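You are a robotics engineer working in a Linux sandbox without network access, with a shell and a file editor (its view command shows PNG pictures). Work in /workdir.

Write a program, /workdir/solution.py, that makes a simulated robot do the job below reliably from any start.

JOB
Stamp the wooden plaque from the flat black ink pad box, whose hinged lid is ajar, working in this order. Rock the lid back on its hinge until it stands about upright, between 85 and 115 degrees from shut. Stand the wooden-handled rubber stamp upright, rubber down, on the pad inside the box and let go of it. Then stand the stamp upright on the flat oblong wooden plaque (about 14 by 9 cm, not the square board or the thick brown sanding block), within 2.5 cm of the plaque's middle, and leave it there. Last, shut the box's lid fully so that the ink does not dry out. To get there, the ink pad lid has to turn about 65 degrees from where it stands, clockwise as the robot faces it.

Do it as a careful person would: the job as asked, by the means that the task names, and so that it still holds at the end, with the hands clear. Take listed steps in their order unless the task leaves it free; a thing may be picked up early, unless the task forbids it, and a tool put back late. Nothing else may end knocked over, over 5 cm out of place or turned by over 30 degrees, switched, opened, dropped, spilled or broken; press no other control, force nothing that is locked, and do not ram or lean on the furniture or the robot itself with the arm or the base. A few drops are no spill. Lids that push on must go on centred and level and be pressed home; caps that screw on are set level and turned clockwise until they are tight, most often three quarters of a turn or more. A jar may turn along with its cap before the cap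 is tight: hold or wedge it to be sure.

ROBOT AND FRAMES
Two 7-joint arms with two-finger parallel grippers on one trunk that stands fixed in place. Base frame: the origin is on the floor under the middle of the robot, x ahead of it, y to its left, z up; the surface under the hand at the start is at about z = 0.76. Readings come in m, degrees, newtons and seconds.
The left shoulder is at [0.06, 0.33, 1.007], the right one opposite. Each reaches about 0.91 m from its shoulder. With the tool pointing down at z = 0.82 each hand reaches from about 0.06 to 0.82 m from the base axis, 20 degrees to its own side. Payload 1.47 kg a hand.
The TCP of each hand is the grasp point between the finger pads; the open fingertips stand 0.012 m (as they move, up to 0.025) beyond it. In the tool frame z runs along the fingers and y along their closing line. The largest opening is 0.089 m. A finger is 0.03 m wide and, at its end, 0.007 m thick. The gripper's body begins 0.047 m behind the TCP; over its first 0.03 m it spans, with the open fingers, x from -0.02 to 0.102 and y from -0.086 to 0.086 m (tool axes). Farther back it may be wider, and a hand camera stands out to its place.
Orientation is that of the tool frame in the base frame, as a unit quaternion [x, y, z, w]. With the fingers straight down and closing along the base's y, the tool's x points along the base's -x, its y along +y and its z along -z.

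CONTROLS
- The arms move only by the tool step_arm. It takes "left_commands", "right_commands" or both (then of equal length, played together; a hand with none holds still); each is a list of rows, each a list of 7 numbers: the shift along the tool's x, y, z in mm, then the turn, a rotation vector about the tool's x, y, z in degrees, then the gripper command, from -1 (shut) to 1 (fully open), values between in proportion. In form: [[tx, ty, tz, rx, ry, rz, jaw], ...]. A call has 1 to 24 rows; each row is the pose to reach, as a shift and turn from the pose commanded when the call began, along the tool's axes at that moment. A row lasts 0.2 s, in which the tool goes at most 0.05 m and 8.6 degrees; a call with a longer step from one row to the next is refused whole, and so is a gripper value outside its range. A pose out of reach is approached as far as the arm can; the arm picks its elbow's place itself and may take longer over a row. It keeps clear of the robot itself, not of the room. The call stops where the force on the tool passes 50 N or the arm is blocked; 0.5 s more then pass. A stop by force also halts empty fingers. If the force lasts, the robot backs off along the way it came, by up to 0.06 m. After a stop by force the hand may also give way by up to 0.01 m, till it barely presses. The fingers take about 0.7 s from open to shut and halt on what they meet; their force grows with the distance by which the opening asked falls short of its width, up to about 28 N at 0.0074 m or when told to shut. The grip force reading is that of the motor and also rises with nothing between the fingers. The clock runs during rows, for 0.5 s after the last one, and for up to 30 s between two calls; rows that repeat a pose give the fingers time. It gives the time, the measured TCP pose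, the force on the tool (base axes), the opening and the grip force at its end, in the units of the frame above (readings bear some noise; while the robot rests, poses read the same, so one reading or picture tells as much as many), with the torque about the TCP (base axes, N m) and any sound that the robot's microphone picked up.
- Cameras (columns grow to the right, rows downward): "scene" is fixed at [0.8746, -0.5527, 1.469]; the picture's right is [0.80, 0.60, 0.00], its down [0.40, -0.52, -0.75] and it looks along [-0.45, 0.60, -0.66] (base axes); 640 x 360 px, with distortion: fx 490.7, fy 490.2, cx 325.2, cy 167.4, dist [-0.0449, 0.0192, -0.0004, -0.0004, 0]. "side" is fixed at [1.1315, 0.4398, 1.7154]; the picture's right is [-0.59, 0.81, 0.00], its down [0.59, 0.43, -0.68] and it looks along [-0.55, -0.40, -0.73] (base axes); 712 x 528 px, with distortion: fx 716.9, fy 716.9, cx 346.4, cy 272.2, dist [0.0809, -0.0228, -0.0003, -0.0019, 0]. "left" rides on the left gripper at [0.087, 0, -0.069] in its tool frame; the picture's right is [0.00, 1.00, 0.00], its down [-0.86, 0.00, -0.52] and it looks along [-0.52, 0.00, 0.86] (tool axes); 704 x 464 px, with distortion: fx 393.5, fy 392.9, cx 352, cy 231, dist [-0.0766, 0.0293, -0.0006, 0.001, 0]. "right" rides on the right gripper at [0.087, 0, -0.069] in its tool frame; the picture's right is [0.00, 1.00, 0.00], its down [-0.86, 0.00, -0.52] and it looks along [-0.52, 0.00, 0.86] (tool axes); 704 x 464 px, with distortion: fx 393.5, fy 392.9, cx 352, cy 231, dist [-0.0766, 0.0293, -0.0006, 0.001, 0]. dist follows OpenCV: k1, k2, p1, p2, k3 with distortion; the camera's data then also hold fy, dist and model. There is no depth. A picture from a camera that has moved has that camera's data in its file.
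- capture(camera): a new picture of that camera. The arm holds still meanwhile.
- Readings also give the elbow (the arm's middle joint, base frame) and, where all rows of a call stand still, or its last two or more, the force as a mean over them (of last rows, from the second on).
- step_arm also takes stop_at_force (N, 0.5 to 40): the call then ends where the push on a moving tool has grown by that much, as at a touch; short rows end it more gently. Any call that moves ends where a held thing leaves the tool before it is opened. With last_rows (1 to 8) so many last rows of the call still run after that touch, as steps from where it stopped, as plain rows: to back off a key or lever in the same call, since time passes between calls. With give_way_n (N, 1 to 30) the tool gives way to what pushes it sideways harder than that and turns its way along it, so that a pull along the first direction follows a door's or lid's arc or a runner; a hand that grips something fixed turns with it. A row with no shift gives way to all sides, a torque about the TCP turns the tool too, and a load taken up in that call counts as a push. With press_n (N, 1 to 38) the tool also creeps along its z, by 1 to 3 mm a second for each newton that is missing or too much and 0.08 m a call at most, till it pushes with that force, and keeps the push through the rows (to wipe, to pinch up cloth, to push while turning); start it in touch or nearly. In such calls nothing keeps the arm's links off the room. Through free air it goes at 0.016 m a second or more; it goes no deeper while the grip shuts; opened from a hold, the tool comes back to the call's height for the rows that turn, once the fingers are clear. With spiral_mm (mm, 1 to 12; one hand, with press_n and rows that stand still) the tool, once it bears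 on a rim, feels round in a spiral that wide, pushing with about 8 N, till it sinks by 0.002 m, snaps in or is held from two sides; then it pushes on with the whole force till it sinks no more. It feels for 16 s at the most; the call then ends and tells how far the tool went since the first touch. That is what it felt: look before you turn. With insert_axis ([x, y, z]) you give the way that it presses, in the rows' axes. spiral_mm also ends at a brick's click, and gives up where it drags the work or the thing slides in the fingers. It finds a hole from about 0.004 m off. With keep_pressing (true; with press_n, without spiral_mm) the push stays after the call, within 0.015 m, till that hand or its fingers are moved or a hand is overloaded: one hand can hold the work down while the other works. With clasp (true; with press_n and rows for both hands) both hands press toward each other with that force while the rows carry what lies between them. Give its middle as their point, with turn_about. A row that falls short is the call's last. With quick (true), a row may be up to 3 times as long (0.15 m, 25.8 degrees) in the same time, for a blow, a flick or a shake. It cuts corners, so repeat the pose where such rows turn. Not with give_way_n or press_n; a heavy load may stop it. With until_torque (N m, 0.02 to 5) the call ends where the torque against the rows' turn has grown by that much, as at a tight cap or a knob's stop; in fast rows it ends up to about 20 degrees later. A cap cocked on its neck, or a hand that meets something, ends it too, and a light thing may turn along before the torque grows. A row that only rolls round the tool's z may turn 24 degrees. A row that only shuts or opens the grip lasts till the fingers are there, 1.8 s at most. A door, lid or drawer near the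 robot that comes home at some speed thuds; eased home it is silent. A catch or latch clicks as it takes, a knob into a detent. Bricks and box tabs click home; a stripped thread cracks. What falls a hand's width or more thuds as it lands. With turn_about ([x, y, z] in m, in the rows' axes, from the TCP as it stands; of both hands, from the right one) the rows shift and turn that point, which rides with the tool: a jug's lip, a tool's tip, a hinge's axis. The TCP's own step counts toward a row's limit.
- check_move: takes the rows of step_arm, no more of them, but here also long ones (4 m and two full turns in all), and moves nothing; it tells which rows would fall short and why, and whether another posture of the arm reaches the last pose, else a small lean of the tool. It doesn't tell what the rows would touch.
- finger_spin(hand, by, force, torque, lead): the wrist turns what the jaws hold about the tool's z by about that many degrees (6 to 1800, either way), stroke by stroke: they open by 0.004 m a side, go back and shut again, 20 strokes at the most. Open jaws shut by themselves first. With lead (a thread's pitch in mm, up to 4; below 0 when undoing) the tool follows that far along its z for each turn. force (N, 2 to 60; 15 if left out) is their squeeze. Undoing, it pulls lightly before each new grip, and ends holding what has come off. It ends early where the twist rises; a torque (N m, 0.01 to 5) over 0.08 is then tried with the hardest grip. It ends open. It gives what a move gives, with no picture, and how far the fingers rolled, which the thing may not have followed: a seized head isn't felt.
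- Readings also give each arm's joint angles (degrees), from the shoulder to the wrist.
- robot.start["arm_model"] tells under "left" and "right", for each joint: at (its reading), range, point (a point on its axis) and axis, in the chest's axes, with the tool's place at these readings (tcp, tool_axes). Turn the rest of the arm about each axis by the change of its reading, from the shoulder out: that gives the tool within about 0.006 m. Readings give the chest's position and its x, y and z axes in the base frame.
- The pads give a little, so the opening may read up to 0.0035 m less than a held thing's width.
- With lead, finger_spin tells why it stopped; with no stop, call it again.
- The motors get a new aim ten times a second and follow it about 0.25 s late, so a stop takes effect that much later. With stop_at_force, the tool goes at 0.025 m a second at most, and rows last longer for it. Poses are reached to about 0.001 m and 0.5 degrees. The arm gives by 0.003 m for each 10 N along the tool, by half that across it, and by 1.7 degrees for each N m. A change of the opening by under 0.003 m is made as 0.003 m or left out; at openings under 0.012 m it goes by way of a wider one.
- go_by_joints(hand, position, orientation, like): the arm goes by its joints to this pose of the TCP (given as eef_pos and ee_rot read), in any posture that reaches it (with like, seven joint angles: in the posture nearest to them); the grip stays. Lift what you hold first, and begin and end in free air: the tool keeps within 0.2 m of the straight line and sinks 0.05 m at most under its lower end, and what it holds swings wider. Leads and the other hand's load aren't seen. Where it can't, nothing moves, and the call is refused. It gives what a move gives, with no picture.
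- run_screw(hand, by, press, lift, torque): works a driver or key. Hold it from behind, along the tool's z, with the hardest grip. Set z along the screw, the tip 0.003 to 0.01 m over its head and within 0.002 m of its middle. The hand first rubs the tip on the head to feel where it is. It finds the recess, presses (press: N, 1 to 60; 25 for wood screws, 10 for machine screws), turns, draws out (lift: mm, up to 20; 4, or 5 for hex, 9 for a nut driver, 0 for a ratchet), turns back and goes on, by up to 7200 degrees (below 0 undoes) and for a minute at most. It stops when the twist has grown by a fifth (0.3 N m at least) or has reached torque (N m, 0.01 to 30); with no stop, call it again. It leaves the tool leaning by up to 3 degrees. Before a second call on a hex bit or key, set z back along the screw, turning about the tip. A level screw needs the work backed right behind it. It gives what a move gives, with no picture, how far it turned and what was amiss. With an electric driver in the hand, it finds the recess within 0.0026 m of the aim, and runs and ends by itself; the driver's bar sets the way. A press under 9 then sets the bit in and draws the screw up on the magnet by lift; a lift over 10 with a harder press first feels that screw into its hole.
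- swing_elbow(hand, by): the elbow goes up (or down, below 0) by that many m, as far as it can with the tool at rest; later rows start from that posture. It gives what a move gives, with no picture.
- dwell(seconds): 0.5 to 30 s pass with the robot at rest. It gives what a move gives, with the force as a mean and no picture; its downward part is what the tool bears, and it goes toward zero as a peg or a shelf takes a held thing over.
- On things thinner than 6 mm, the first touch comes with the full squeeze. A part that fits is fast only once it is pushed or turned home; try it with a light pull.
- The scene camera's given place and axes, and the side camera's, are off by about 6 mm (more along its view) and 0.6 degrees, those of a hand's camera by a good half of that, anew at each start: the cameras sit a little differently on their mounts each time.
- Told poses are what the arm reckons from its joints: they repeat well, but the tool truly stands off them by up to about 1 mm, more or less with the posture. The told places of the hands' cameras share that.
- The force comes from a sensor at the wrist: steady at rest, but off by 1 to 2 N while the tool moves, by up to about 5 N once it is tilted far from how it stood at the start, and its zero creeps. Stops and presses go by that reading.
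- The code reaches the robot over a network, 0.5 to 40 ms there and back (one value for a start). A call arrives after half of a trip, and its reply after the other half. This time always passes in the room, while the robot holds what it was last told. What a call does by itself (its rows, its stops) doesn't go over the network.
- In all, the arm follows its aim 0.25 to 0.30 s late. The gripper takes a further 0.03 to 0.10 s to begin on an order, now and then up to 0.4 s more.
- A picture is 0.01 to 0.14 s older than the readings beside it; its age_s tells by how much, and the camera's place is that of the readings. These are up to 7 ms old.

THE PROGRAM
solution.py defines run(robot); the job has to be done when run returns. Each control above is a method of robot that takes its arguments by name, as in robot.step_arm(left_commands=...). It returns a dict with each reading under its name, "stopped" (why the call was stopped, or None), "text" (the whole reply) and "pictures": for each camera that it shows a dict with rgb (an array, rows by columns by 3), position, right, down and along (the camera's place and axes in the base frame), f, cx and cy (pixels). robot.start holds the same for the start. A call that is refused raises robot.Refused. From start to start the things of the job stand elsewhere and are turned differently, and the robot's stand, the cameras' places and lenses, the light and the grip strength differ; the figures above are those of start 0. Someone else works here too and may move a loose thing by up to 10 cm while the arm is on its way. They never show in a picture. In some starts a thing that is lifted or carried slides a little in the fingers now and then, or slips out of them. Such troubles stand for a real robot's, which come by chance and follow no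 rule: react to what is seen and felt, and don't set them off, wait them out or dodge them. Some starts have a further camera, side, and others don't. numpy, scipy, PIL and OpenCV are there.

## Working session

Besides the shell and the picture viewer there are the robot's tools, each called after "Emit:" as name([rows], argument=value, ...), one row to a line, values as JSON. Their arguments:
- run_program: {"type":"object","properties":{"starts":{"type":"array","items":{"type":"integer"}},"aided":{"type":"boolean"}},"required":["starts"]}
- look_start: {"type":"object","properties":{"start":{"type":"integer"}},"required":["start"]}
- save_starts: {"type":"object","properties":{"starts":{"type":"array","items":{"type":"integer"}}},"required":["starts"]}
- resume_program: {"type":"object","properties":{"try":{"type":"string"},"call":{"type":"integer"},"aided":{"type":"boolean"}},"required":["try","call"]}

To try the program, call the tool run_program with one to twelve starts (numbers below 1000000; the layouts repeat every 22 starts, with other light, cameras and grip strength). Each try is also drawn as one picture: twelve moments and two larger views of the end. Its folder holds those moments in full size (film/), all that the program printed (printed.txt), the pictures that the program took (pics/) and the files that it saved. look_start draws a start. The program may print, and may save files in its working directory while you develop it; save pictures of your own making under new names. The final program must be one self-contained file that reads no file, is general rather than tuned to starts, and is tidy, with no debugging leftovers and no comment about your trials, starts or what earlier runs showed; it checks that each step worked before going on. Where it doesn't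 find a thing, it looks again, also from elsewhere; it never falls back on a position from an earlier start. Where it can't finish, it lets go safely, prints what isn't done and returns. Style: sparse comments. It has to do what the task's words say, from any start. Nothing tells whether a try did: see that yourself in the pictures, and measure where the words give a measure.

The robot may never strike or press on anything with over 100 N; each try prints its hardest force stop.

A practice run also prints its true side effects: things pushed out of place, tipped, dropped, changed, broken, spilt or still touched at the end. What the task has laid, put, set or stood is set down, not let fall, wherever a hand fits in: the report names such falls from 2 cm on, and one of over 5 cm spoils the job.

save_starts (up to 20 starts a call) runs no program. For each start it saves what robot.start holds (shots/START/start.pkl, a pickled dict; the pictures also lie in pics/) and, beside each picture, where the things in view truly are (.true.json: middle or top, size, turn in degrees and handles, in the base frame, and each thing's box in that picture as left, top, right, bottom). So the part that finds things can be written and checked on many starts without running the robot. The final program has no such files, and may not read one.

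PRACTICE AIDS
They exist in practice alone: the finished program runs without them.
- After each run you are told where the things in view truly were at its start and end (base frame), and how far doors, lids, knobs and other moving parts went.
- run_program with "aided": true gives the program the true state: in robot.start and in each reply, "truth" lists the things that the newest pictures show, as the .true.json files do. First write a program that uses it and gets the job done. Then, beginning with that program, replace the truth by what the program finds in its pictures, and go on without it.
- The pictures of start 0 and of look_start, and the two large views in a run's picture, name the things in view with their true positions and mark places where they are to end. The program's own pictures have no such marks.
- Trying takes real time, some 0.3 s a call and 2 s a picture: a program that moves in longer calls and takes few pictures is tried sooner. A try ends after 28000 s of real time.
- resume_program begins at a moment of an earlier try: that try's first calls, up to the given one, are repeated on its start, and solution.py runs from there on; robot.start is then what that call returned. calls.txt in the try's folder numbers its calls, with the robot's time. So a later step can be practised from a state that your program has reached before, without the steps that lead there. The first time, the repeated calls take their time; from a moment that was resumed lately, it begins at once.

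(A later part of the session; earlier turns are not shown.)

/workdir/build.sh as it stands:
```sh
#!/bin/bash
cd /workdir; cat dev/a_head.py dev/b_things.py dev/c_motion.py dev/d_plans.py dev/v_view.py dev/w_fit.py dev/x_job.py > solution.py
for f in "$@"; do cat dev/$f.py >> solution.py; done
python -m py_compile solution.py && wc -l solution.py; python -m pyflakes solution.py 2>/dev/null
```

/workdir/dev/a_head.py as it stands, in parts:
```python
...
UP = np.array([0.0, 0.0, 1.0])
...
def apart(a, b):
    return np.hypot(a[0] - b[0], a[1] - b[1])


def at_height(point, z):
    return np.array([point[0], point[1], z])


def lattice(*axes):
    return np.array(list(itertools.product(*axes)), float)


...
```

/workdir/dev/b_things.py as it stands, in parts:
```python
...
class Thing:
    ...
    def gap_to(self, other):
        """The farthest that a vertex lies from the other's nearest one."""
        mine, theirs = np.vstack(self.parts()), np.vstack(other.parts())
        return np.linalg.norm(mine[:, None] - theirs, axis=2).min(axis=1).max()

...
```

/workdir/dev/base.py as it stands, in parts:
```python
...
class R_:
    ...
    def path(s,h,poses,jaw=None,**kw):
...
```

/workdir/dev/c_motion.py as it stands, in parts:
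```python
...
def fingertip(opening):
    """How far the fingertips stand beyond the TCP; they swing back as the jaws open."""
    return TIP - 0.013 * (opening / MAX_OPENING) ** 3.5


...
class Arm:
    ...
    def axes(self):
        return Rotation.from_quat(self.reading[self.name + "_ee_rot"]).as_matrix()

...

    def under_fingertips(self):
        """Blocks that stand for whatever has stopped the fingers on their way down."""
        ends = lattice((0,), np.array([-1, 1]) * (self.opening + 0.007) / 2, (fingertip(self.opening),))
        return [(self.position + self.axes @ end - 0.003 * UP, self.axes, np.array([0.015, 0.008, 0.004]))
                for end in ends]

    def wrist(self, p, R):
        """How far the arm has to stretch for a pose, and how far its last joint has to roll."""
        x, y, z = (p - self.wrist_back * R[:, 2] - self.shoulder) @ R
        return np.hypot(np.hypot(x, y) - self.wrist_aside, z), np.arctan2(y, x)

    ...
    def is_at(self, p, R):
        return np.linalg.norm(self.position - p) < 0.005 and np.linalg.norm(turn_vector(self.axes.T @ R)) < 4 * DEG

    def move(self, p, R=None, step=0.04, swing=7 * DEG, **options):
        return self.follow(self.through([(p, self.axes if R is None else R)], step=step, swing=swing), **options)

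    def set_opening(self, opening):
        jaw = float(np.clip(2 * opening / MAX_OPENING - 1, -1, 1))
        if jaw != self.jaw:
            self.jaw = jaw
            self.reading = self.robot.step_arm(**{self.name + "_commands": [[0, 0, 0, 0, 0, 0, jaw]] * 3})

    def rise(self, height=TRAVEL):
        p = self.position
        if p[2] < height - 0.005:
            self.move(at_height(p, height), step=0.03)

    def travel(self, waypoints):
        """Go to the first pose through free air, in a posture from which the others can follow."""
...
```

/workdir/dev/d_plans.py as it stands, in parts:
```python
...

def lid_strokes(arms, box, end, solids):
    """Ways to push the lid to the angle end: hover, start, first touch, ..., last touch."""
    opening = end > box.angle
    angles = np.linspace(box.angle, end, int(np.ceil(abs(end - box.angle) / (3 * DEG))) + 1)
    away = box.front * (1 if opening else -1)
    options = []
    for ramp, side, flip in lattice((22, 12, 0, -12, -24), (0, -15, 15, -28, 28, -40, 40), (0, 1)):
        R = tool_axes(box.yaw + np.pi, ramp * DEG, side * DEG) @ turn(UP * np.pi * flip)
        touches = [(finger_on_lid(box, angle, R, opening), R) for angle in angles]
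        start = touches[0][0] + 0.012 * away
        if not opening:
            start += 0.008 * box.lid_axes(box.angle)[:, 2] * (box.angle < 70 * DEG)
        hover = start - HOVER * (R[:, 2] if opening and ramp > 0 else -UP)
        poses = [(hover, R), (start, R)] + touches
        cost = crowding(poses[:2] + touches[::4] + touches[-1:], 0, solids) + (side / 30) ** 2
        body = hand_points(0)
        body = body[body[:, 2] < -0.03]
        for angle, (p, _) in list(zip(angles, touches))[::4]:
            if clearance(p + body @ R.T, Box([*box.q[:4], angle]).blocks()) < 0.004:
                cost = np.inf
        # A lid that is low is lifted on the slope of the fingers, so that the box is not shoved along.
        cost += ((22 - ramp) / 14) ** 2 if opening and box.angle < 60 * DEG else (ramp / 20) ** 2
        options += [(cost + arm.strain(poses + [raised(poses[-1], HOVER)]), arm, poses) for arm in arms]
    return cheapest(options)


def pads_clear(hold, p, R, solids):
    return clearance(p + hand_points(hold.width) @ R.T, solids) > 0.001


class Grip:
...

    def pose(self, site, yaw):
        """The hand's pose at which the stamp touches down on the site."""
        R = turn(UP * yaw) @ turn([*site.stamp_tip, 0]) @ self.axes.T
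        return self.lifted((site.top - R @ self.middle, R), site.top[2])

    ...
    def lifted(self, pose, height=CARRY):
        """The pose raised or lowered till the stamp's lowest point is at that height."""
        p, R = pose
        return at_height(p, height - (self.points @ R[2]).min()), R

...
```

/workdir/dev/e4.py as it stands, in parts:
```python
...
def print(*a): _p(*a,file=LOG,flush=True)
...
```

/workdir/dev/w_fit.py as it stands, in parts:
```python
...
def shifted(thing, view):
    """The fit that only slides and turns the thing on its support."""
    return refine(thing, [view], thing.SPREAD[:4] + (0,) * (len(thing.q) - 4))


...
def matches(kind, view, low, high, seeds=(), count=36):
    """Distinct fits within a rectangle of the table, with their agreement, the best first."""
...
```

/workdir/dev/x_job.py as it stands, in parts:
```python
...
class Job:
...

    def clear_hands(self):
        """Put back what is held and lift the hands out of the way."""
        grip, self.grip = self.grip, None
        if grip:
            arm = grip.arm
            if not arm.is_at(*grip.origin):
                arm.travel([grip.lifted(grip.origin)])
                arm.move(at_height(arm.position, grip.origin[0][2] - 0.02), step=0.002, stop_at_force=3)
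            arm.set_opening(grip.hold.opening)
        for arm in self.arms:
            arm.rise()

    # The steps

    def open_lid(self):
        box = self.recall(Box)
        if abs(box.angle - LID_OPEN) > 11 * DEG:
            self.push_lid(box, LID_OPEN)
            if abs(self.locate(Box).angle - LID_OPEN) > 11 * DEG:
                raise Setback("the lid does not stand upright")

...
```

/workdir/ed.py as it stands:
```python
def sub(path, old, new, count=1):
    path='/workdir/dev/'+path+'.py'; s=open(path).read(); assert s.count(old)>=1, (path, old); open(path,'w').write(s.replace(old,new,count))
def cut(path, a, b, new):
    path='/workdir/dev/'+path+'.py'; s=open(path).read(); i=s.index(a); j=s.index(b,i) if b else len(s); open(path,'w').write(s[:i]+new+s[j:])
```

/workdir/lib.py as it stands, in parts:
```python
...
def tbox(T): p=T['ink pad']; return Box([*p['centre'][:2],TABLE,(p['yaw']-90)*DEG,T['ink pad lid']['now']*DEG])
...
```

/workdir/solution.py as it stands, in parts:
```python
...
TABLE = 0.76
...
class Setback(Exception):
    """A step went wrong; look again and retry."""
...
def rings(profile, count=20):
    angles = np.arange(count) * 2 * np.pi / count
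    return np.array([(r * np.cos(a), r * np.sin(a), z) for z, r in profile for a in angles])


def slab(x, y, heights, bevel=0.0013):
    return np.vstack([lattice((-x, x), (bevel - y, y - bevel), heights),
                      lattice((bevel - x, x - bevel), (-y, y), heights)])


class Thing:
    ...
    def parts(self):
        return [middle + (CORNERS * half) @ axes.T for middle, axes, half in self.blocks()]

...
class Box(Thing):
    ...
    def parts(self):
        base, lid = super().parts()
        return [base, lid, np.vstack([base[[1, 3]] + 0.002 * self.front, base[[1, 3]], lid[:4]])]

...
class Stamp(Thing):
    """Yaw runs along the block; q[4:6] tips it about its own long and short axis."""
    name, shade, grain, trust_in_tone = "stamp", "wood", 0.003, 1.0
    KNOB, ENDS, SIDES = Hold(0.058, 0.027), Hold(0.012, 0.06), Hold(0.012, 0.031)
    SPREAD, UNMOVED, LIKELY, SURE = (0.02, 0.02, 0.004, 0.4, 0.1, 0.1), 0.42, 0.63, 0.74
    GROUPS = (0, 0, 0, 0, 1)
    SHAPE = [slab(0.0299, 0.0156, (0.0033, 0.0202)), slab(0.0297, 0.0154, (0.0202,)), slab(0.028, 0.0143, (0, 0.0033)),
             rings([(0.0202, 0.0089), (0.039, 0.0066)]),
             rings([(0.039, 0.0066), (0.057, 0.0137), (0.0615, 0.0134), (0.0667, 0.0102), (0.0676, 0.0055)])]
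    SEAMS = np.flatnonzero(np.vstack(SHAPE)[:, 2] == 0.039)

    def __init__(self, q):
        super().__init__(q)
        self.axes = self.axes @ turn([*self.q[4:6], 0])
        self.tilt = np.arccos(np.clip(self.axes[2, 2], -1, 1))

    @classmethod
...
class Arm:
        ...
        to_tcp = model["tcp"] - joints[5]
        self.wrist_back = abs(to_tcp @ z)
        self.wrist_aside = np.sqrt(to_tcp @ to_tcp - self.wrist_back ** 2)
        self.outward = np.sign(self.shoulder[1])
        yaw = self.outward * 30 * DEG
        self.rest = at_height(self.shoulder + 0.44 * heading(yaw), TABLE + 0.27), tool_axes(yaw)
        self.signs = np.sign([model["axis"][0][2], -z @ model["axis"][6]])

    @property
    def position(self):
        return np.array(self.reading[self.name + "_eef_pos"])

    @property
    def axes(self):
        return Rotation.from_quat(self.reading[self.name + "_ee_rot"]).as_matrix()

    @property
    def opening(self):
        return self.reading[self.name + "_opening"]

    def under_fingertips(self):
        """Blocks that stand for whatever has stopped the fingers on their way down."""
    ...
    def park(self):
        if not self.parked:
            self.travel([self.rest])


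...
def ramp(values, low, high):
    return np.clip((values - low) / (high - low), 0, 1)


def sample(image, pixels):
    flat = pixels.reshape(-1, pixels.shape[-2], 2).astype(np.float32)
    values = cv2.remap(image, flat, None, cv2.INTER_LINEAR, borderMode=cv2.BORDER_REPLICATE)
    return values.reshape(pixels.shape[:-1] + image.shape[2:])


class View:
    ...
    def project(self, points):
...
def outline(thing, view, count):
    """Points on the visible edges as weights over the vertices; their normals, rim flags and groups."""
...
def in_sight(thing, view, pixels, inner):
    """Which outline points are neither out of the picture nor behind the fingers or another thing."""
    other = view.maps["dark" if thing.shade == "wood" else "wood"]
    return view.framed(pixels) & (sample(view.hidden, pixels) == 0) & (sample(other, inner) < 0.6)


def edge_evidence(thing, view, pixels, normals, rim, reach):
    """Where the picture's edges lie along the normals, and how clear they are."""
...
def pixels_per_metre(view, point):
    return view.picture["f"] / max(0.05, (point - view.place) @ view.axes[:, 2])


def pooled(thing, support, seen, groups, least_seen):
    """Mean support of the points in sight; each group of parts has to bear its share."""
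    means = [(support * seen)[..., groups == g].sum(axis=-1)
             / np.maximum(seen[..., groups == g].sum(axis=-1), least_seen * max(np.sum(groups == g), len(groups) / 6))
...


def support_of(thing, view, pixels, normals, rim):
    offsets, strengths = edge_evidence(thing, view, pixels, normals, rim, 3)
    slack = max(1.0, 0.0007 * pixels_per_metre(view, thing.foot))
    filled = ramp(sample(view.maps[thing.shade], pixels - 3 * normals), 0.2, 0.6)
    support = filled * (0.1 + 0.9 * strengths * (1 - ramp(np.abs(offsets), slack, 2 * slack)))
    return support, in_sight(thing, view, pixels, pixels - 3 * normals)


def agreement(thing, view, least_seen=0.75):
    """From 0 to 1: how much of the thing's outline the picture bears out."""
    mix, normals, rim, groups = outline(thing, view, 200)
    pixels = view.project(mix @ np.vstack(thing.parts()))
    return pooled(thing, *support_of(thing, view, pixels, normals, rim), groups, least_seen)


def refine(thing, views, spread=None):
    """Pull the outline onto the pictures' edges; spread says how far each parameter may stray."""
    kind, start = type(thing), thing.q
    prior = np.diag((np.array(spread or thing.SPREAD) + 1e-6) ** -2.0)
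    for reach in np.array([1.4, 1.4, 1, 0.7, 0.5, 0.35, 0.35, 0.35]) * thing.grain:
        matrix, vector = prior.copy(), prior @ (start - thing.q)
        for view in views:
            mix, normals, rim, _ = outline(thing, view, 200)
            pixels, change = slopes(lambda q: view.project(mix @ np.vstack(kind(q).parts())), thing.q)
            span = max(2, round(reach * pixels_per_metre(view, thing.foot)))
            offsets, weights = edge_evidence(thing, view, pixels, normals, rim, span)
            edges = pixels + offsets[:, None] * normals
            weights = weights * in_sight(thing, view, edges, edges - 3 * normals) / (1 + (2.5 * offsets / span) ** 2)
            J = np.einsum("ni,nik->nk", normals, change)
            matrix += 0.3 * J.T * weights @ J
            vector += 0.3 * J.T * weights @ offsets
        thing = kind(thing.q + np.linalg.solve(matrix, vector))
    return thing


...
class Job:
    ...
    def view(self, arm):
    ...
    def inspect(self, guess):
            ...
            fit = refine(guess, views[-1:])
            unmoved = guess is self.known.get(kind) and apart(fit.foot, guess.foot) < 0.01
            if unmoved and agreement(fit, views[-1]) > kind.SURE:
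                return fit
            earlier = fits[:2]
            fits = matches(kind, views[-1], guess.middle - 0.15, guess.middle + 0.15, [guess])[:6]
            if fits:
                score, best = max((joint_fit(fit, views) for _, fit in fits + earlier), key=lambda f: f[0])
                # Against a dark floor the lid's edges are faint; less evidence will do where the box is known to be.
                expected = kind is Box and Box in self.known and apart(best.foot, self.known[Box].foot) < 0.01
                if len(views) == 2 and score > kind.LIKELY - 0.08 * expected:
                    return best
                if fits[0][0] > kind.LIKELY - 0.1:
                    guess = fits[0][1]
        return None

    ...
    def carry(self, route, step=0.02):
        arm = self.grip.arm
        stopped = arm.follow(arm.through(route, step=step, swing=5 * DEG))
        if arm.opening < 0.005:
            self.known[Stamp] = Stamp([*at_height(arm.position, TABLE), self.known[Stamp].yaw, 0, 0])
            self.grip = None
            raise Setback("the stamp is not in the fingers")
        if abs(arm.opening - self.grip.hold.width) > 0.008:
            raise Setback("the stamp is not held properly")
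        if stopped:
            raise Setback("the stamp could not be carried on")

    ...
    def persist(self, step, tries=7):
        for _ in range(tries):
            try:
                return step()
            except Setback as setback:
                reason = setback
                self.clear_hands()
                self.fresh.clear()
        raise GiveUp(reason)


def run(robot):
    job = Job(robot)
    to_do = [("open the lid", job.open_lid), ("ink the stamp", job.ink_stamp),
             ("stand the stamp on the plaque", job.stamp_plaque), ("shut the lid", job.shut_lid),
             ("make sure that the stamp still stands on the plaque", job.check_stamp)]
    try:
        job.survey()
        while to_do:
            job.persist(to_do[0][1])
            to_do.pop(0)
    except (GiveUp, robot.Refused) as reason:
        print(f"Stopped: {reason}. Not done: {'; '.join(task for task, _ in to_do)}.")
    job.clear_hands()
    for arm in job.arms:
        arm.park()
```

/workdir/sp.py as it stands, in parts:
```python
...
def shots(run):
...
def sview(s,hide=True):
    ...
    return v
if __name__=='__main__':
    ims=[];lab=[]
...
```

```bash
cd /workdir && python - <<'E'
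exec(open('ed.py').read())
cut('c_motion','    def under_fingertips','    def wrist','''    def under_fingertips(self):
        """Blocks that stand for whatever has stopped the fingers on their way down."""
        ends = lattice((0,), np.array([-1, 1]) * (self.opening + 0.007) / 2, (fingertip(self.opening),))
        ends = self.position + ends @ self.axes.T - UP * 0.015 * abs(self.axes[2, 0])
        return [(end - 0.01 * UP, np.eye(3), np.array([0.016, 0.016, 0.011])) for end in ends]

''')
E
./build.sh; python rp6.py
```

```text
1328 solution.py
016_start245 0 14.9 left w0.027 pick 50 place -42 lowest 0.0049 [0.65 0.18 0.79] [-7  0 17] [0.52 0.08 0.76] [16.    0.08]
016_start245 1 10.8 left w0.060 pick 0 place 0 lowest 0.0260 [0.65 0.12 0.8 ] [ 0  0 10] [0.52 0.14 0.76] [107.91   0.36]
016_start236 0 11.5 left w0.027 pick 40 place -31 lowest 0.0044 [0.75 0.18 0.79] [-4  0 10] [0.62 0.22 0.76] [16.   -0.13]
016_start236 1 11.7 left w0.027 pick 40 place -31 lowest 0.0095 [0.75 0.19 0.8 ] [ 0  0 20] [0.62 0.22 0.76] [16.   -0.13]
016_start236 2 11.5 left w0.027 pick 40 place -31 lowest 0.0143 [0.75 0.19 0.8 ] [-7  0 20] [0.6  0.2  0.76] [16.   -0.13]
```

```bash
cd /workdir && python - <<'E'
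exec(open('ed.py').read())
cut('c_motion','    def under_fingertips','    def wrist','''    def under_fingertips(self):
        """Blocks that stand for whatever has stopped the fingers on their way down."""
        lowest, aside = -0.015 * np.clip(5 * self.axes[2, 0], -1, 1), self.opening / 2 + 0.0035
        ends = self.position + lattice((lowest,), (-aside, aside), (fingertip(self.opening),)) @ self.axes.T
        return [(end - 0.01 * UP, np.eye(3), np.array([0.016, 0.016, 0.011])) for end in ends]

''')
E
./build.sh; python rp6.py
```

```text
1328 solution.py
016_start245 0 14.9 left w0.027 pick 50 place -42 lowest 0.0049 [0.65 0.18 0.79] [-7  0 17] [0.52 0.08 0.76] [16.    0.08]
016_start245 1 10.8 left w0.060 pick 0 place 0 lowest 0.0260 [0.65 0.12 0.8 ] [ 0  0 10] [0.52 0.14 0.76] [107.91   0.36]
016_start236 0 11.5 left w0.027 pick 40 place -31 lowest 0.0044 [0.75 0.18 0.79] [-4  0 10] [0.62 0.22 0.76] [16.   -0.13]
016_start236 1 11.5 left w0.027 pick 40 place -31 lowest 0.0143 [0.75 0.19 0.8 ] [-7  0 20] [0.6  0.2  0.76] [16.   -0.13]
```

```bash
cd /workdir && python - <<'E'
exec(open('ed.py').read())
cut('x_job','    def clear_hands','    # The steps','''    def clear_hands(self):
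        """Put back what is held and lift the hands out of the way."""
        grip, self.grip = self.grip, None
        if grip:
            arm = grip.arm
            if not arm.is_at(*grip.origin) and arm.travel([grip.lifted(grip.origin)]) or arm.opening > 0.005:
                arm.move(at_height(arm.position, grip.origin[0][2] - 0.02), step=0.002, stop_at_force=3)
            arm.set_opening(grip.hold.opening)
        for arm in self.arms:
            arm.rise()

''')
E
sed -n '/def clear_hands/,/# The steps/p' dev_bak3/x_job.py
```

```text
    def clear_hands(self):
        """Put back what is held and lift the hands out of the way."""
        grip, self.grip = self.grip, None
        if grip:
            arm = grip.arm
            if not arm.is_at(*grip.origin):
                arm.travel([grip.lifted(grip.origin)])
                arm.move(at_height(arm.position, grip.origin[0][2] - 0.02), step=0.002, stop_at_force=3)
            arm.set_opening(grip.hold.opening)
        for arm in self.arms:
            arm.rise()

    # The steps
```

```bash
cd /workdir && python - <<'E'
exec(open('ed.py').read())
cut('x_job','    def clear_hands','    # The steps','''    def clear_hands(self):
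        """Put back what is held, or down at once if it is slipping, and lift the hands out of the way."""
        grip, self.grip = self.grip, None
        if grip:
            arm = grip.arm
            if not arm.is_at(*grip.origin):
                if grip.firm:
                    arm.travel([grip.lifted(grip.origin)])
                arm.move(at_height(arm.position, grip.origin[0][2] - 0.02), step=0.002, stop_at_force=3)
            arm.set_opening(grip.hold.opening)
        for arm in self.arms:
            arm.rise()

''')
cut('x_job','        if arm.opening < 0.005:','        if stopped:','''        if not self.grip.firm:
            self.known[Stamp] = Stamp([*at_height(arm.position, TABLE), self.known[Stamp].yaw, 0, 0])
            if arm.opening > 0.005:
                raise Setback("the stamp is not held properly")
            self.grip = None
            raise Setback("the stamp is not in the fingers")
''')
sub('d_plans','''    def pose(self, site, yaw):
''','''    @property
    def firm(self):
        return abs(self.arm.opening - self.hold.width) < 0.008

    def pose(self, site, yaw):
''')
sub('x_job','''            except Setback as setback:
''','''            except (Setback, self.robot.Refused) as setback:
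''')
cut('x_job','''    except (GiveUp, robot.Refused) as reason:''',None,'''    except (GiveUp, robot.Refused) as reason:
        print(f"Stopped: {reason}. Not done: {'; '.join(task for task, _ in to_do)}.")
    try:
        job.clear_hands()
        for arm in job.arms:
            arm.park()
    except robot.Refused as reason:
        print(f"The hands could not be parked: {reason}")
''')
sub('b_things','''    SHAPE = [slab(0.0299, 0.0156, (0.0033, 0.0202)), slab(0.0297, 0.0154, (0.0202,)), slab(0.028, 0.0143, (0, 0.0033)),
             rings([(0.0202, 0.0089), (0.039, 0.0066)]),
''','''    SHAPE = [slab(0.0299, 0.0156, (0.0033, 0.0202)), slab(0.0297, 0.0154, (0.0202,)),
             slab(0.028, 0.0143, (0, 0.0033)), rings([(0.0202, 0.0089), (0.039, 0.0066)]),
''')
s=open('dev/d_plans.py').read(); i=s.index('def lid_strokes'); j=s.index('def pads_clear')
import re
s=s[:i]+re.sub(r'\bramp\b','lean',s[i:j])+s[j:]; open('dev/d_plans.py','w').write(s)
cut('w_fit','def support_of','def refine','''def agreement(thing, view, least_seen=0.75):
    """From 0 to 1: how much of the thing's outline the picture bears out."""
    mix, normals, rim, groups = outline(thing, view, 200)
    pixels = view.project(mix @ np.vstack(thing.parts()))
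    inner = pixels - 3 * normals
    offsets, strengths = edge_evidence(thing, view, pixels, normals, rim, 3)
    slack = max(1.0, 0.0007 * pixels_per_metre(view, thing.foot))
    filled = ramp(sample(view.maps[thing.shade], inner), 0.2, 0.6)
    support = filled * (0.1 + 0.9 * strengths * (1 - ramp(np.abs(offsets), slack, 2 * slack)))
    return pooled(thing, support, in_sight(thing, view, pixels, inner), groups, least_seen)


''')
sub('x_job','''                # Against a dark floor the lid's edges are faint; less evidence will do where the box is known to be.
''','''                # The lid's edges are faint against a dark floor; less will do where the box is known to be.
''')
E
./build.sh; awk 'length>120{print FILENAME": "FNR": "length}' solution.py; ./build.sh z_trace z_shift
```

```text
1333 solution.py
1467 solution.py
```

Emit:
run_program(starts=[300,301,302,303,304,305,306,307], aided=true)

```text
start 300: the program ran to its end; ended at 376 s after 232 calls; force stops 0; side effects: none; picture: runs/020_start300/film.png
truly, at the start (base frame, m): ink pad lid middle [0.456, 0.016, 0.797], turned to 34.8 degrees (shut 0.0, open 180.0); rubber stamp middle [0.643, 0.176, 0.794], turned -90.0 degrees; ink pad middle [0.457, 0.024, 0.767], turned 176.0 degrees; wooden plaque top [0.75, 0.02, 0.774], turned 0.0 degrees; small wooden block middle [0.705, 0.245, 0.765], turned 80.0 degrees; paint brush middle [0.5, -0.45, 0.767], turned 0.0 degrees; wooden finial middle [0.79, 0.24, 0.785], turned 0.0 degrees; stir stick middle [0.738, -0.328, 0.761], turned 14.0 degrees; candle holder middle [0.699, 0.573, 0.822], turned 0.0 degrees; small wooden block middle [0.738, 0.175, 0.765], turned 8.0 degrees; small wooden block middle [0.7, 0.14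, 0.765], turned -12.0 degrees; index card middle [0.735, -0.406, 0.76], turned 0.0 degrees; round glass plate middle [0.701, 0.57, 0.762], turned 0.0 degrees; wooden slat middle [0.55, 0.619, 0.773], turned 101.0 degrees; small wooden block middle [0.795, 0.135, 0.765], turned 30.0 degrees; wooden plaque middle [0.75, 0.02, 0.767], turned 0.0 degrees
truly, at the end (base frame, m): ink pad lid middle [0.458, 0.024, 0.777], turned to -0.0 degrees (shut 0.0, open 180.0); rubber stamp middle [0.75, 0.019, 0.808], turned -150.0 degrees; ink pad middle [0.458, 0.023, 0.767], turned 175.0 degrees; wooden plaque top [0.75, 0.02, 0.774], turned 0.0 degrees; square base board middle [0.5, -0.55, 0.766], turned 0.0 degrees; adhesive tube cap middle [0.437, 0.647, 0.779], turned -9.0 degrees; paint brush middle [0.5, -0.45, 0.767], turned 0.0 degrees; wooden slat middle [0.55, 0.619, 0.773], turned 101.0 degrees; craft adhesive tube middle [0.446, 0.709, 0.771], turned -9.0 degrees; candle holder middle [0.699, 0.573, 0.822], turned 0.0 degrees; round glass plate middle [0.701, 0.57, 0.762], turned 0.0 degrees; spring clamp middle [0.732, -0.504, 0.773], turned 21.0 degrees; pencil middle [0.75, -0.63, 0.764], turned 12.0 degrees; index card middle [0.735, -0.406, 0.76], turned 0.0 degrees; wooden slat middle [0.735, 0.715, 0.773], turned -5.0 degrees; wooden slat middle [0.721, 0.737, 0.773], turned -5.0 degrees
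truly, parts that move: ink pad lid turns from 0 (shut) to 180 (open) degrees: 34.8 at the start, -0 to 98.2 on the way, -0 at the end; battery candle button slides from 0 (shut) to 3 (open) mm: -0 at the start, -0 to -0 on the way, -0 at the end
calls 232 pics 42 sim 376 cpu 111 ['44:SHIFT Stamp 98mm', '52:the stamp is no longer where it was', '67:SHIFT Box 94mm', '137:SHIFT Plaque 95mm', '159:the hand does not reach the place for the stamp']

start 301: the program ran to its end; ended at 533 s after 280 calls; force stops 0; side effects: none; picture: runs/020_start301/film.png
truly, at the start (base frame, m): ink pad lid middle [0.509, 0.092, 0.797], turned to 34.8 degrees (shut 0.0, open 180.0); rubber stamp middle [0.663, 0.17, 0.794], turned -90.0 degrees; ink pad middle [0.517, 0.089, 0.767], turned 74.0 degrees; wooden plaque top [0.8, 0.02, 0.774], turned 0.0 degrees; adhesive tube cap middle [0.487, 0.647, 0.779], turned -9.0 degrees; wooden slat middle [0.6, 0.619, 0.773], turned 101.0 degrees; candle holder middle [0.749, 0.573, 0.822], turned 0.0 degrees; small wooden block middle [0.755, 0.245, 0.765], turned 80.0 degrees; craft adhesive tube middle [0.496, 0.709, 0.771], turned -9.0 degrees; round glass plate middle [0.751, 0.57, 0.762], turned 0.0 degrees; paint brush middle [0.55, -0.45, 0.767], turned 0.0 degrees
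truly, at the end (base frame, m): ink pad lid middle [0.513, 0.09, 0.777], turned to -0.0 degrees (shut 0.0, open 180.0); rubber stamp middle [0.801, 0.02, 0.808], turned 165.0 degrees; ink pad middle [0.512, 0.09, 0.767], turned 73.0 degrees; wooden plaque top [0.801, 0.02, 0.774], turned 0.0 degrees; adhesive tube cap middle [0.487, 0.647, 0.779], turned -9.0 degrees; square base board middle [0.55, -0.55, 0.766], turned 0.0 degrees; paint brush middle [0.55, -0.45, 0.767], turned 0.0 degrees; wooden slat middle [0.6, 0.619, 0.773], turned 101.0 degrees; craft adhesive tube middle [0.496, 0.709, 0.771], turned -9.0 degrees; candle holder middle [0.749, 0.573, 0.822], turned 0.0 degrees; round glass plate middle [0.751, 0.57, 0.762], turned 0.0 degrees; spring clamp middle [0.782, -0.504, 0.773], turned 21.0 degrees
truly, parts that move: ink pad lid turns from 0 (shut) to 180 (open) degrees: 34.8 at the start, -0 to 96.9 on the way, -0 at the end; battery candle button slides from 0 (shut) to 3 (open) mm: -0 at the start, -0 to -0 on the way, -0 at the end
calls 280 pics 57 sim 533 cpu 149 ['42:SHIFT Stamp 97mm', '48:the stamp is no longer where it was', '91:SHIFT Plaque 89mm', '103:the stamp is not in the fingers', '181:the stamp is not in the fingers']

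start 302: the program ran to its end; ended at 361 s after 196 calls; force stops 0; side effects: none; picture: runs/020_start302/film.png
truly, at the start (base frame, m): ink pad lid middle [0.627, -0.028, 0.797], turned to 34.8 degrees (shut 0.0, open 180.0); rubber stamp middle [0.667, 0.184, 0.794], turned -90.0 degrees; ink pad middle [0.626, -0.02, 0.767], turned -173.0 degrees; wooden plaque top [0.8, 0.02, 0.774], turned 0.0 degrees; paint brush middle [0.55, -0.45, 0.767], turned 0.0 degrees; stir stick middle [0.788, -0.328, 0.761], turned 14.0 degrees; wooden plaque middle [0.8, 0.02, 0.767], turned 0.0 degrees; index card middle [0.785, -0.406, 0.76], turned 0.0 degrees; lid middle [0.945, -0.17, 0.832], turned -90.0 degrees; small wooden block middle [0.75, 0.14, 0.765], turned -12.0 degrees; square base board middle [0.55, -0.55, 0.766], turned 0.0 degrees; chalk paint jar middle [0.945, -0.17, 0.798], turned -90.0 degrees; small wooden block middle [0.755, 0.245, 0.765], turned 80.0 degrees; spring clamp middle [0.782, -0.504, 0.773], turned 21.0 degrees; small wooden block middle [0.788, 0.175, 0.765], turned 8.0 degrees
truly, at the end (base frame, m): ink pad lid middle [0.596, -0.119, 0.777], turned to -0.0 degrees (shut 0.0, open 180.0); rubber stamp middle [0.8, 0.019, 0.808], turned -180.0 degrees; ink pad middle [0.596, -0.121, 0.767], turned 170.0 degrees; wooden plaque top [0.8, 0.02, 0.774], turned 0.0 degrees; adhesive tube cap middle [0.487, 0.647, 0.779], turned -9.0 degrees; square base board middle [0.55, -0.55, 0.766], turned 0.0 degrees; paint brush middle [0.55, -0.45, 0.767], turned 0.0 degrees; craft adhesive tube middle [0.496, 0.709, 0.771], turned -9.0 degrees; wooden slat middle [0.6, 0.619, 0.773], turned 101.0 degrees; candle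 holder middle [0.749, 0.573, 0.822], turned 0.0 degrees; round glass plate middle [0.751, 0.57, 0.762], turned 0.0 degrees; spring clamp middle [0.782, -0.504, 0.773], turned 21.0 degrees
truly, parts that move: ink pad lid turns from 0 (shut) to 180 (open) degrees: 34.8 at the start, -0 to 144.5 on the way, -0 at the end; battery candle button slides from 0 (shut) to 3 (open) mm: -0 at the start, -0 to -0 on the way, -0 at the end
calls 196 pics 41 sim 361 cpu 96 ['28:the ink pad box is no longer where it was', '60:SHIFT Stamp 98mm', '68:the stamp is no longer where it was', '87:SHIFT Box 94mm', '124:SHIFT Plaque 81mm']

start 303: the program ran to its end; ended at 529 s after 300 calls; force stops 0; side effects: none; picture: runs/020_start303/film.png
truly, at the start (base frame, m): ink pad lid middle [0.674, -0.279, 0.797], turned to 34.8 degrees (shut 0.0, open 180.0); rubber stamp middle [0.49, 0.13, 0.794], turned -90.0 degrees; ink pad middle [0.671, -0.272, 0.767], turned -158.0 degrees; wooden plaque top [0.75, -0.03, 0.774], turned 0.0 degrees; paint brush middle [0.5, -0.5, 0.767], turned 0.0 degrees; small wooden block middle [0.7, 0.09, 0.765], turned -12.0 degrees; small wooden block middle [0.705, 0.195, 0.765], turned 80.0 degrees; small wooden block middle [0.738, 0.125, 0.765], turned 8.0 degrees; square base board middle [0.5, -0.6, 0.766], turned 0.0 degrees; wooden plaque middle [0.75, -0.03, 0.767], turned 0.0 degrees; wooden finial middle [0.79, 0.19, 0.785], turned 0.0 degrees; small wooden block middle [0.795, 0.085, 0.765], turned 30.0 degrees; stir stick middle [0.738, -0.378, 0.761], turned 14.0 degrees; index card middle [0.735, -0.456, 0.76], turned 0.0 degrees; spring clamp middle [0.732, -0.554, 0.773], turned 21.0 degrees; battery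 candle button middle [0.876, 0.05, 0.778], slid to -0.0 (shut 0.0, open 0.003)
truly, at the end (base frame, m): ink pad lid middle [0.772, -0.274, 0.777], turned to -0.0 degrees (shut 0.0, open 180.0); rubber stamp middle [0.749, -0.03, 0.808], turned 120.0 degrees; ink pad middle [0.772, -0.275, 0.767], turned -165.0 degrees; wooden plaque top [0.75, -0.03, 0.774], turned 0.0 degrees; adhesive tube cap middle [0.437, 0.597, 0.779], turned -9.0 degrees; square base board middle [0.5, -0.6, 0.766], turned 0.0 degrees; paint brush middle [0.5, -0.5, 0.767], turned 0.0 degrees; wooden slat middle [0.55, 0.569, 0.773], turned 101.0 degrees; craft adhesive tube middle [0.446, 0.659, 0.771], turned -9.0 degrees; candle holder middle [0.699, 0.523, 0.822], turned 0.0 degrees; round glass plate middle [0.701, 0.52, 0.762], turned 0.0 degrees; spring clamp middle [0.732, -0.554, 0.773], turned 21.0 degrees; wooden slat middle [0.721, 0.687, 0.773], turned -5.0 degrees; wooden slat middle [0.735, 0.665, 0.773], turned -5.0 degrees; index card middle [0.735, -0.456, 0.76], turned 0.0 degrees; stir stick middle [0.738, -0.378, 0.761], turned 14.0 degrees
truly, parts that move: ink pad lid turns from 0 (shut) to 180 (open) degrees: 34.8 at the start, -0 to 93.7 on the way, -0 at the end; battery candle button slides from 0 (shut) to 3 (open) mm: -0 at the start, -0 to -0 on the way, -0 at the end
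calls 300 pics 64 sim 529 cpu 147 ['30:the ink pad box is no longer where it was', '63:SHIFT Stamp 93mm', '68:the stamp is no longer where it was', '84:SHIFT Box 72mm', '103:the stamp is not held properly', '163:the stamp is not in the fingers', '239:SHIFT Plaque 74mm']

start 304: the program ran to its end; ended at 333 s after 180 calls; force stops 0; side effects: none; picture: runs/020_start304/film.png
truly, at the start (base frame, m): ink pad lid middle [0.451, -0.184, 0.797], turned to 34.8 degrees (shut 0.0, open 180.0); rubber stamp middle [0.49, 0.12, 0.794], turned -90.0 degrees; ink pad middle [0.445, -0.18, 0.767], turned -127.0 degrees; wooden plaque top [0.75, -0.03, 0.774], turned 0.0 degrees; paint brush middle [0.5, -0.5, 0.767], turned 0.0 degrees; square base board middle [0.5, -0.6, 0.766], turned 0.0 degrees; stir stick middle [0.738, -0.378, 0.761], turned 14.0 degrees; index card middle [0.735, -0.456, 0.76], turned 0.0 degrees; small wooden block middle [0.7, 0.09, 0.765], turned -12.0 degrees; spring clamp middle [0.732, -0.554, 0.773], turned 21.0 degrees
truly, at the end (base frame, m): ink pad lid middle [0.445, -0.18, 0.777], turned to -0.0 degrees (shut 0.0, open 180.0); rubber stamp middle [0.749, -0.03, 0.808], turned -135.0 degrees; ink pad middle [0.446, -0.181, 0.767], turned -126.0 degrees; wooden plaque top [0.75, -0.03, 0.774], turned 0.0 degrees; adhesive tube cap middle [0.437, 0.597, 0.779], turned -9.0 degrees; square base board middle [0.5, -0.6, 0.766], turned 0.0 degrees; paint brush middle [0.5, -0.5, 0.767], turned 0.0 degrees; wooden slat middle [0.55, 0.569, 0.773], turned 101.0 degrees; craft adhesive tube middle [0.446, 0.659, 0.771], turned -9.0 degrees; candle holder middle [0.699, 0.523, 0.822], turned 0.0 degrees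; round glass plate middle [0.701, 0.52, 0.762], turned 0.0 degrees; spring clamp middle [0.732, -0.554, 0.773], turned 21.0 degrees; wooden slat middle [0.721, 0.687, 0.773], turned -5.0 degrees; wooden slat middle [0.735, 0.665, 0.773], turned -5.0 degrees; index card middle [0.735, -0.456, 0.76], turned 0.0 degrees; pencil middle [0.75, -0.68, 0.764], turned 12.0 degrees
truly, parts that move: ink pad lid turns from 0 (shut) to 180 (open) degrees: 34.8 at the start, -0 to 99.8 on the way, -0 at the end; battery candle button slides from 0 (shut) to 3 (open) mm: -0 at the start, -0 to -0 on the way, -0 at the end
calls 180 pics 38 sim 333 cpu 89 ['41:SHIFT Stamp 94mm', '48:the stamp is no longer where it was', '90:SHIFT Plaque 80mm', '113:the hand does not reach the place for the stamp']

start 305: the program ran to its end; ended at 465 s after 252 calls; force stops 0; side effects: ink pad was pushed out of place; picture: runs/020_start305/film.png
truly, at the start (base frame, m): ink pad lid middle [0.53, -0.243, 0.797], turned to 34.8 degrees (shut 0.0, open 180.0); rubber stamp middle [0.585, 0.219, 0.794], turned -90.0 degrees; ink pad middle [0.523, -0.246, 0.767], turned -63.0 degrees; wooden plaque top [0.75, 0.02, 0.774], turned 0.0 degrees; paint brush middle [0.5, -0.45, 0.767], turned 0.0 degrees; square base board middle [0.5, -0.55, 0.766], turned 0.0 degrees; small wooden block middle [0.7, 0.14, 0.765], turned -12.0 degrees; wooden plaque middle [0.75, 0.02, 0.767], turned 0.0 degrees; index card middle [0.735, -0.406, 0.76], turned 0.0 degrees; small wooden block middle [0.738, 0.175, 0.765], turned 8.0 degrees; spring clamp middle [0.732, -0.504, 0.773], turned 21.0 degrees; stir stick middle [0.738, -0.328, 0.761], turned 14.0 degrees; small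 wooden block middle [0.705, 0.245, 0.765], turned 80.0 degrees; small wooden block middle [0.795, 0.135, 0.765], turned 30.0 degrees; wooden finial middle [0.79, 0.24, 0.785], turned 0.0 degrees; pencil middle [0.75, -0.63, 0.764], turned 12.0 degrees
truly, at the end (base frame, m): ink pad lid middle [0.545, -0.286, 0.777], turned to -0.0 degrees (shut 0.0, open 180.0); rubber stamp middle [0.752, 0.02, 0.808], turned -165.0 degrees; ink pad middle [0.546, -0.286, 0.767], turned -94.0 degrees; wooden plaque top [0.75, 0.02, 0.774], turned 0.0 degrees; square base board middle [0.5, -0.55, 0.766], turned 0.0 degrees; adhesive tube cap middle [0.437, 0.647, 0.779], turned -9.0 degrees; paint brush middle [0.5, -0.45, 0.767], turned 0.0 degrees; wooden slat middle [0.55, 0.619, 0.773], turned 101.0 degrees; craft adhesive tube middle [0.446, 0.709, 0.771], turned -9.0 degrees; candle holder middle [0.699, 0.573, 0.822], turned 0.0 degrees; round glass plate middle [0.701, 0.57, 0.762], turned 0.0 degrees; spring clamp middle [0.732, -0.504, 0.773], turned 21.0 degrees; pencil middle [0.75, -0.63, 0.764], turned 12.0 degrees; index card middle [0.735, -0.406, 0.76], turned 0.0 degrees; wooden slat middle [0.735, 0.715, 0.773], turned -5.0 degrees; wooden slat middle [0.721, 0.737, 0.773], turned -5.0 degrees
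truly, parts that move: ink pad lid turns from 0 (shut) to 180 (open) degrees: 34.8 at the start, -0 to 101.4 on the way, -0 at the end; battery candle button slides from 0 (shut) to 3 (open) mm: -0 at the start, -0 to -0 on the way, -0 at the end
calls 252 pics 49 sim 465 cpu 111 ['46:SHIFT Stamp 87mm', '54:the stamp is no longer where it was', '69:SHIFT Box 95mm', '111:SHIFT Plaque 94mm', '134:the hand does not reach the place for the stamp']

start 306: the program ran to its end; ended at 337 s after 172 calls; force stops 0; side effects: none; picture: runs/020_start306/film.png
truly, at the start (base frame, m): ink pad lid middle [0.722, -0.235, 0.797], turned to 34.8 degrees (shut 0.0, open 180.0); rubber stamp middle [0.552, 0.122, 0.794], turned -90.0 degrees; ink pad middle [0.72, -0.243, 0.767], turned -15.0 degrees; wooden plaque top [0.8, -0.03, 0.774], turned 0.0 degrees; paint brush middle [0.55, -0.5, 0.767], turned 0.0 degrees
truly, at the end (base frame, m): ink pad lid middle [0.721, -0.244, 0.777], turned to -0.0 degrees (shut 0.0, open 180.0); rubber stamp middle [0.802, -0.031, 0.808], turned -46.0 degrees; ink pad middle [0.721, -0.243, 0.767], turned -15.0 degrees; wooden plaque top [0.8, -0.03, 0.774], turned 0.0 degrees; adhesive tube cap middle [0.487, 0.597, 0.779], turned -9.0 degrees; craft adhesive tube middle [0.496, 0.659, 0.771], turned -9.0 degrees; square base board middle [0.55, -0.6, 0.766], turned 0.0 degrees; paint brush middle [0.55, -0.5, 0.767], turned 0.0 degrees; wooden slat middle [0.6, 0.569, 0.773], turned 101.0 degrees; candle holder middle [0.749, 0.523, 0.822], turned 0.0 degrees; round glass plate middle [0.751, 0.52, 0.762], turned 0.0 degrees; spring clamp middle [0.782, -0.554, 0.773], turned 21.0 degrees; wooden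 slat middle [0.771, 0.687, 0.773], turned -5.0 degrees; wooden slat middle [0.785, 0.665, 0.773], turned -5.0 degrees; index card middle [0.785, -0.456, 0.76], turned 0.0 degrees
truly, parts that move: ink pad lid turns from 0 (shut) to 180 (open) degrees: 34.8 at the start, -0 to 98.1 on the way, -0 at the end; battery candle button slides from 0 (shut) to 3 (open) mm: -0 at the start, -0 to -0 on the way, -0 at the end
calls 172 pics 37 sim 337 cpu 99 ['42:SHIFT Stamp 95mm', '47:the stamp is no longer where it was', '89:SHIFT Plaque 98mm', '99:the stamp is no longer where it was']

start 307: the program ran to its end; ended at 580 s after 331 calls; force stops 0; side effects: none; picture: runs/020_start307/film.png
truly, at the start (base frame, m): ink pad lid middle [0.543, 0.073, 0.797], turned to 34.8 degrees (shut 0.0, open 180.0); rubber stamp middle [0.515, 0.187, 0.794], turned -90.0 degrees; ink pad middle [0.544, 0.065, 0.767], turned 4.0 degrees; wooden plaque top [0.75, 0.02, 0.774], turned 0.0 degrees; wooden plaque middle [0.75, 0.02, 0.767], turned 0.0 degrees; small wooden block middle [0.705, 0.245, 0.765], turned 80.0 degrees; small wooden block middle [0.7, 0.14, 0.765], turned -12.0 degrees
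truly, at the end (base frame, m): ink pad lid middle [0.542, 0.04, 0.777], turned to -0.0 degrees (shut 0.0, open 180.0); rubber stamp middle [0.751, 0.018, 0.808], turned -165.0 degrees; ink pad middle [0.542, 0.041, 0.767], turned 24.0 degrees; wooden plaque top [0.75, 0.02, 0.774], turned 0.0 degrees; adhesive tube cap middle [0.437, 0.647, 0.779], turned -9.0 degrees; square base board middle [0.5, -0.55, 0.766], turned 0.0 degrees; wooden slat middle [0.55, 0.619, 0.773], turned 101.0 degrees; paint brush middle [0.5, -0.45, 0.767], turned 0.0 degrees; craft adhesive tube middle [0.446, 0.709, 0.771], turned -9.0 degrees; candle holder middle [0.699, 0.573, 0.822], turned 0.0 degrees; round glass plate middle [0.701, 0.57, 0.762], turned 0.0 degrees; wooden slat middle [0.735, 0.715, 0.773], turned -5.0 degrees; wooden slat middle [0.721, 0.737, 0.773], turned -5.0 degrees
truly, parts that move: ink pad lid turns from 0 (shut) to 180 (open) degrees: 34.8 at the start, -0 to 98.3 on the way, -0 at the end; battery candle button slides from 0 (shut) to 3 (open) mm: -0 at the start, -0 to -0 on the way, -0 at the end
calls 331 pics 67 sim 580 cpu 158 ['44:SHIFT Stamp 87mm', '51:the stamp is no longer where it was', '66:SHIFT Box 93mm', '105:SHIFT Plaque 93mm', '130:the hand does not reach the place for the stamp', '251:the stamp is not in the fingers']
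```

```bash
cd /workdir && cat > ev21.py <<'E'
src=open('sp.py').read(); exec(src[:src.index("if __name__")])
rng=np.random.default_rng(0); n=0
for d in sorted(glob.glob('runs/01[3-9]_*')+glob.glob('runs/020_*')):
    run=os.path.basename(d)
    try: S=shots(run)
    except Exception: continue
    seen=set()
    for i,s in enumerate(S):
        T=s['truth']
        if s['cam'] in ('scene','side') and s['cam'] not in seen and 'ink pad lid' in T and T['ink pad lid']['now']>80 and 'Box' in s['known']:
            seen.add(s['cam']); v=sview(s); b=tbox(T); t0=time.time()
            F=matches(Box,v,b.middle-0.13,b.middle+0.13,[b])
            near=max([sc for sc,f in F if apart(f.middle,b.middle)<0.03],default=0); far=max([sc for sc,f in F if apart(f.middle,b.middle)>=0.03],default=0)
            f=shifted(b,v)
            print(run,i,s['cam'],'near %.2f far %.2f best off %.0f | shifted %.2f %.0fmm'%(near,far,1000*apart(F[0][1].middle,b.middle) if F else -1,agreement(f,v),1000*f.gap_to(b)),'%.1fs'%(time.time()-t0),flush=True)
E
timeout 560 python ev21.py | tail -70
```

```text
013_start202 20 scene near 0.84 far 0.67 best off 14 | shifted 0.84 15mm 1.5s
013_start202 21 side near 0.81 far 0.50 best off 5 | shifted 0.80 5mm 0.8s
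013_start203 23 scene near 0.98 far 0.61 best off 2 | shifted 0.98 2mm 1.1s
013_start203 24 side near 0.93 far 0.45 best off 2 | shifted 0.92 3mm 1.2s
013_start209 18 scene near 0.57 far 0.45 best off 15 | shifted 0.27 7mm 2.2s
013_start209 19 side near 0.74 far 0.48 best off 9 | shifted 0.74 10mm 2.5s
015_start139 25 scene near 0.91 far 0.80 best off 18 | shifted 0.46 8mm 1.7s
015_start139 26 side near 0.71 far 0.41 best off 7 | shifted 0.71 7mm 1.5s
015_start142 26 scene near 0.85 far 0.74 best off 21 | shifted 0.35 9mm 2.5s
015_start142 27 side near 0.88 far 0.00 best off 7 | shifted 0.80 8mm 1.3s
015_start147 18 scene near 0.79 far 0.74 best off 26 | shifted 0.66 8mm 2.3s
015_start147 19 side near 0.76 far 0.53 best off 8 | shifted 0.71 9mm 2.4s
015_start221 27 scene near 0.66 far 0.55 best off 16 | shifted 0.64 7mm 3.2s
015_start221 28 side near 0.61 far 0.45 best off 10 | shifted 0.59 10mm 2.3s
015_start222 25 scene near 0.87 far 0.78 best off 21 | shifted 0.33 12mm 1.5s
015_start222 26 side near 0.97 far 0.58 best off 4 | shifted 0.96 4mm 1.3s
015_start223 25 scene near 0.76 far 0.53 best off 4 | shifted 0.76 5mm 2.5s
015_start223 26 side near 0.66 far 0.72 best off 53 | shifted 0.66 5mm 2.5s
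015_start233 25 scene near 1.00 far 0.51 best off 7 | shifted 1.00 8mm 1.5s
015_start233 26 side near 0.81 far 0.00 best off 5 | shifted 0.81 6mm 1.1s
015_start234 18 scene near 0.74 far 0.55 best off 8 | shifted 0.65 10mm 2.4s
015_start234 19 side near 0.00 far 0.00 best off -1 | shifted 0.00 0mm 0.1s
015_start235 25 scene near 0.86 far 0.72 best off 14 | shifted 0.74 13mm 2.5s
015_start235 26 side near 0.78 far 0.00 best off 3 | shifted 0.78 3mm 2.0s
015_start236 25 scene near 0.93 far 0.44 best off 6 | shifted 0.93 6mm 1.2s
015_start236 26 side near 1.00 far 0.54 best off 10 | shifted 1.00 10mm 1.0s
016_start147 18 scene near 0.76 far 0.69 best off 25 | shifted 0.65 7mm 2.8s
016_start147 19 side near 0.84 far 0.69 best off 9 | shifted 0.74 9mm 2.8s
016_start236 25 scene near 0.93 far 0.44 best off 6 | shifted 0.94 6mm 1.2s
016_start236 26 side near 1.00 far 0.55 best off 10 | shifted 1.00 10mm 1.0s
016_start240 25 scene near 0.97 far 0.64 best off 4 | shifted 0.97 5mm 1.1s
016_start240 26 side near 1.00 far 0.78 best off 4 | shifted 1.00 4mm 1.1s
016_start241 25 scene near 0.87 far 0.64 best off 18 | shifted 0.85 19mm 1.7s
016_start241 26 side near 0.99 far 0.93 best off 5 | shifted 0.96 5mm 1.9s
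016_start242 18 scene near 0.79 far 0.46 best off 4 | shifted 0.74 5mm 2.4s
016_start242 19 side near 0.63 far 0.67 best off 35 | shifted 0.58 13mm 2.4s
016_start243 19 scene near 0.68 far 0.57 best off 1 | shifted 0.59 2mm 2.8s
016_start243 20 side near 0.66 far 0.50 best off 29 | shifted 0.65 8mm 2.6s
016_start244 22 scene near 0.95 far 0.72 best off 10 | shifted 0.95 11mm 1.2s
016_start244 23 side near 0.89 far 0.41 best off 4 | shifted 0.89 4mm 1.1s
016_start245 18 scene near 0.79 far 0.64 best off 9 | shifted 0.79 9mm 2.2s
016_start245 19 side near 0.70 far 0.75 best off 57 | shifted 0.65 10mm 2.6s
016_start246 20 scene near 0.79 far 0.00 best off 19 | shifted 0.49 17mm 0.6s
016_start246 21 side near 0.99 far 0.69 best off 11 | shifted 1.00 12mm 1.3s
016_start247 23 scene near 0.99 far 0.53 best off 6 | shifted 0.99 7mm 0.8s
016_start247 24 side near 0.87 far 0.54 best off 3 | shifted 0.80 3mm 1.6s
017_start236 25 scene near 0.92 far 0.49 best off 6 | shifted 0.92 6mm 1.1s
017_start236 26 side near 1.00 far 0.54 best off 10 | shifted 1.00 10mm 1.1s
017_start245 33 scene near 0.78 far 0.64 best off 9 | shifted 0.79 10mm 2.4s
017_start245 34 side near 0.78 far 0.79 best off 59 | shifted 0.76 12mm 2.6s
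017_start246 20 scene near 0.83 far 0.48 best off 18 | shifted 0.58 16mm 0.8s
017_start246 21 side near 1.00 far 0.69 best off 11 | shifted 1.00 11mm 1.4s
019_start236 25 scene near 0.88 far 0.55 best off 6 | shifted 0.87 7mm 1.2s
019_start236 26 side near 1.00 far 0.52 best off 9 | shifted 1.00 10mm 1.2s
019_start245 28 scene near 0.79 far 0.63 best off 9 | shifted 0.79 9mm 2.2s
019_start245 29 side near 0.70 far 0.71 best off 59 | shifted 0.65 10mm 2.5s
019_start249 25 scene near 0.81 far 0.42 best off 24 | shifted 0.77 11mm 0.9s
019_start249 26 side near 0.82 far 0.44 best off 2 | shifted 0.82 3mm 1.6s
020_start301 29 scene near 0.68 far 0.75 best off 56 | shifted 0.66 4mm 2.6s
020_start303 28 scene near 0.84 far 0.69 best off 16 | shifted 0.74 15mm 1.2s
020_start305 34 scene near 0.69 far 0.00 best off 17 | shifted 0.65 7mm 1.4s
020_start307 36 scene near 1.00 far 0.51 best off 9 | shifted 1.00 10mm 1.4s
```

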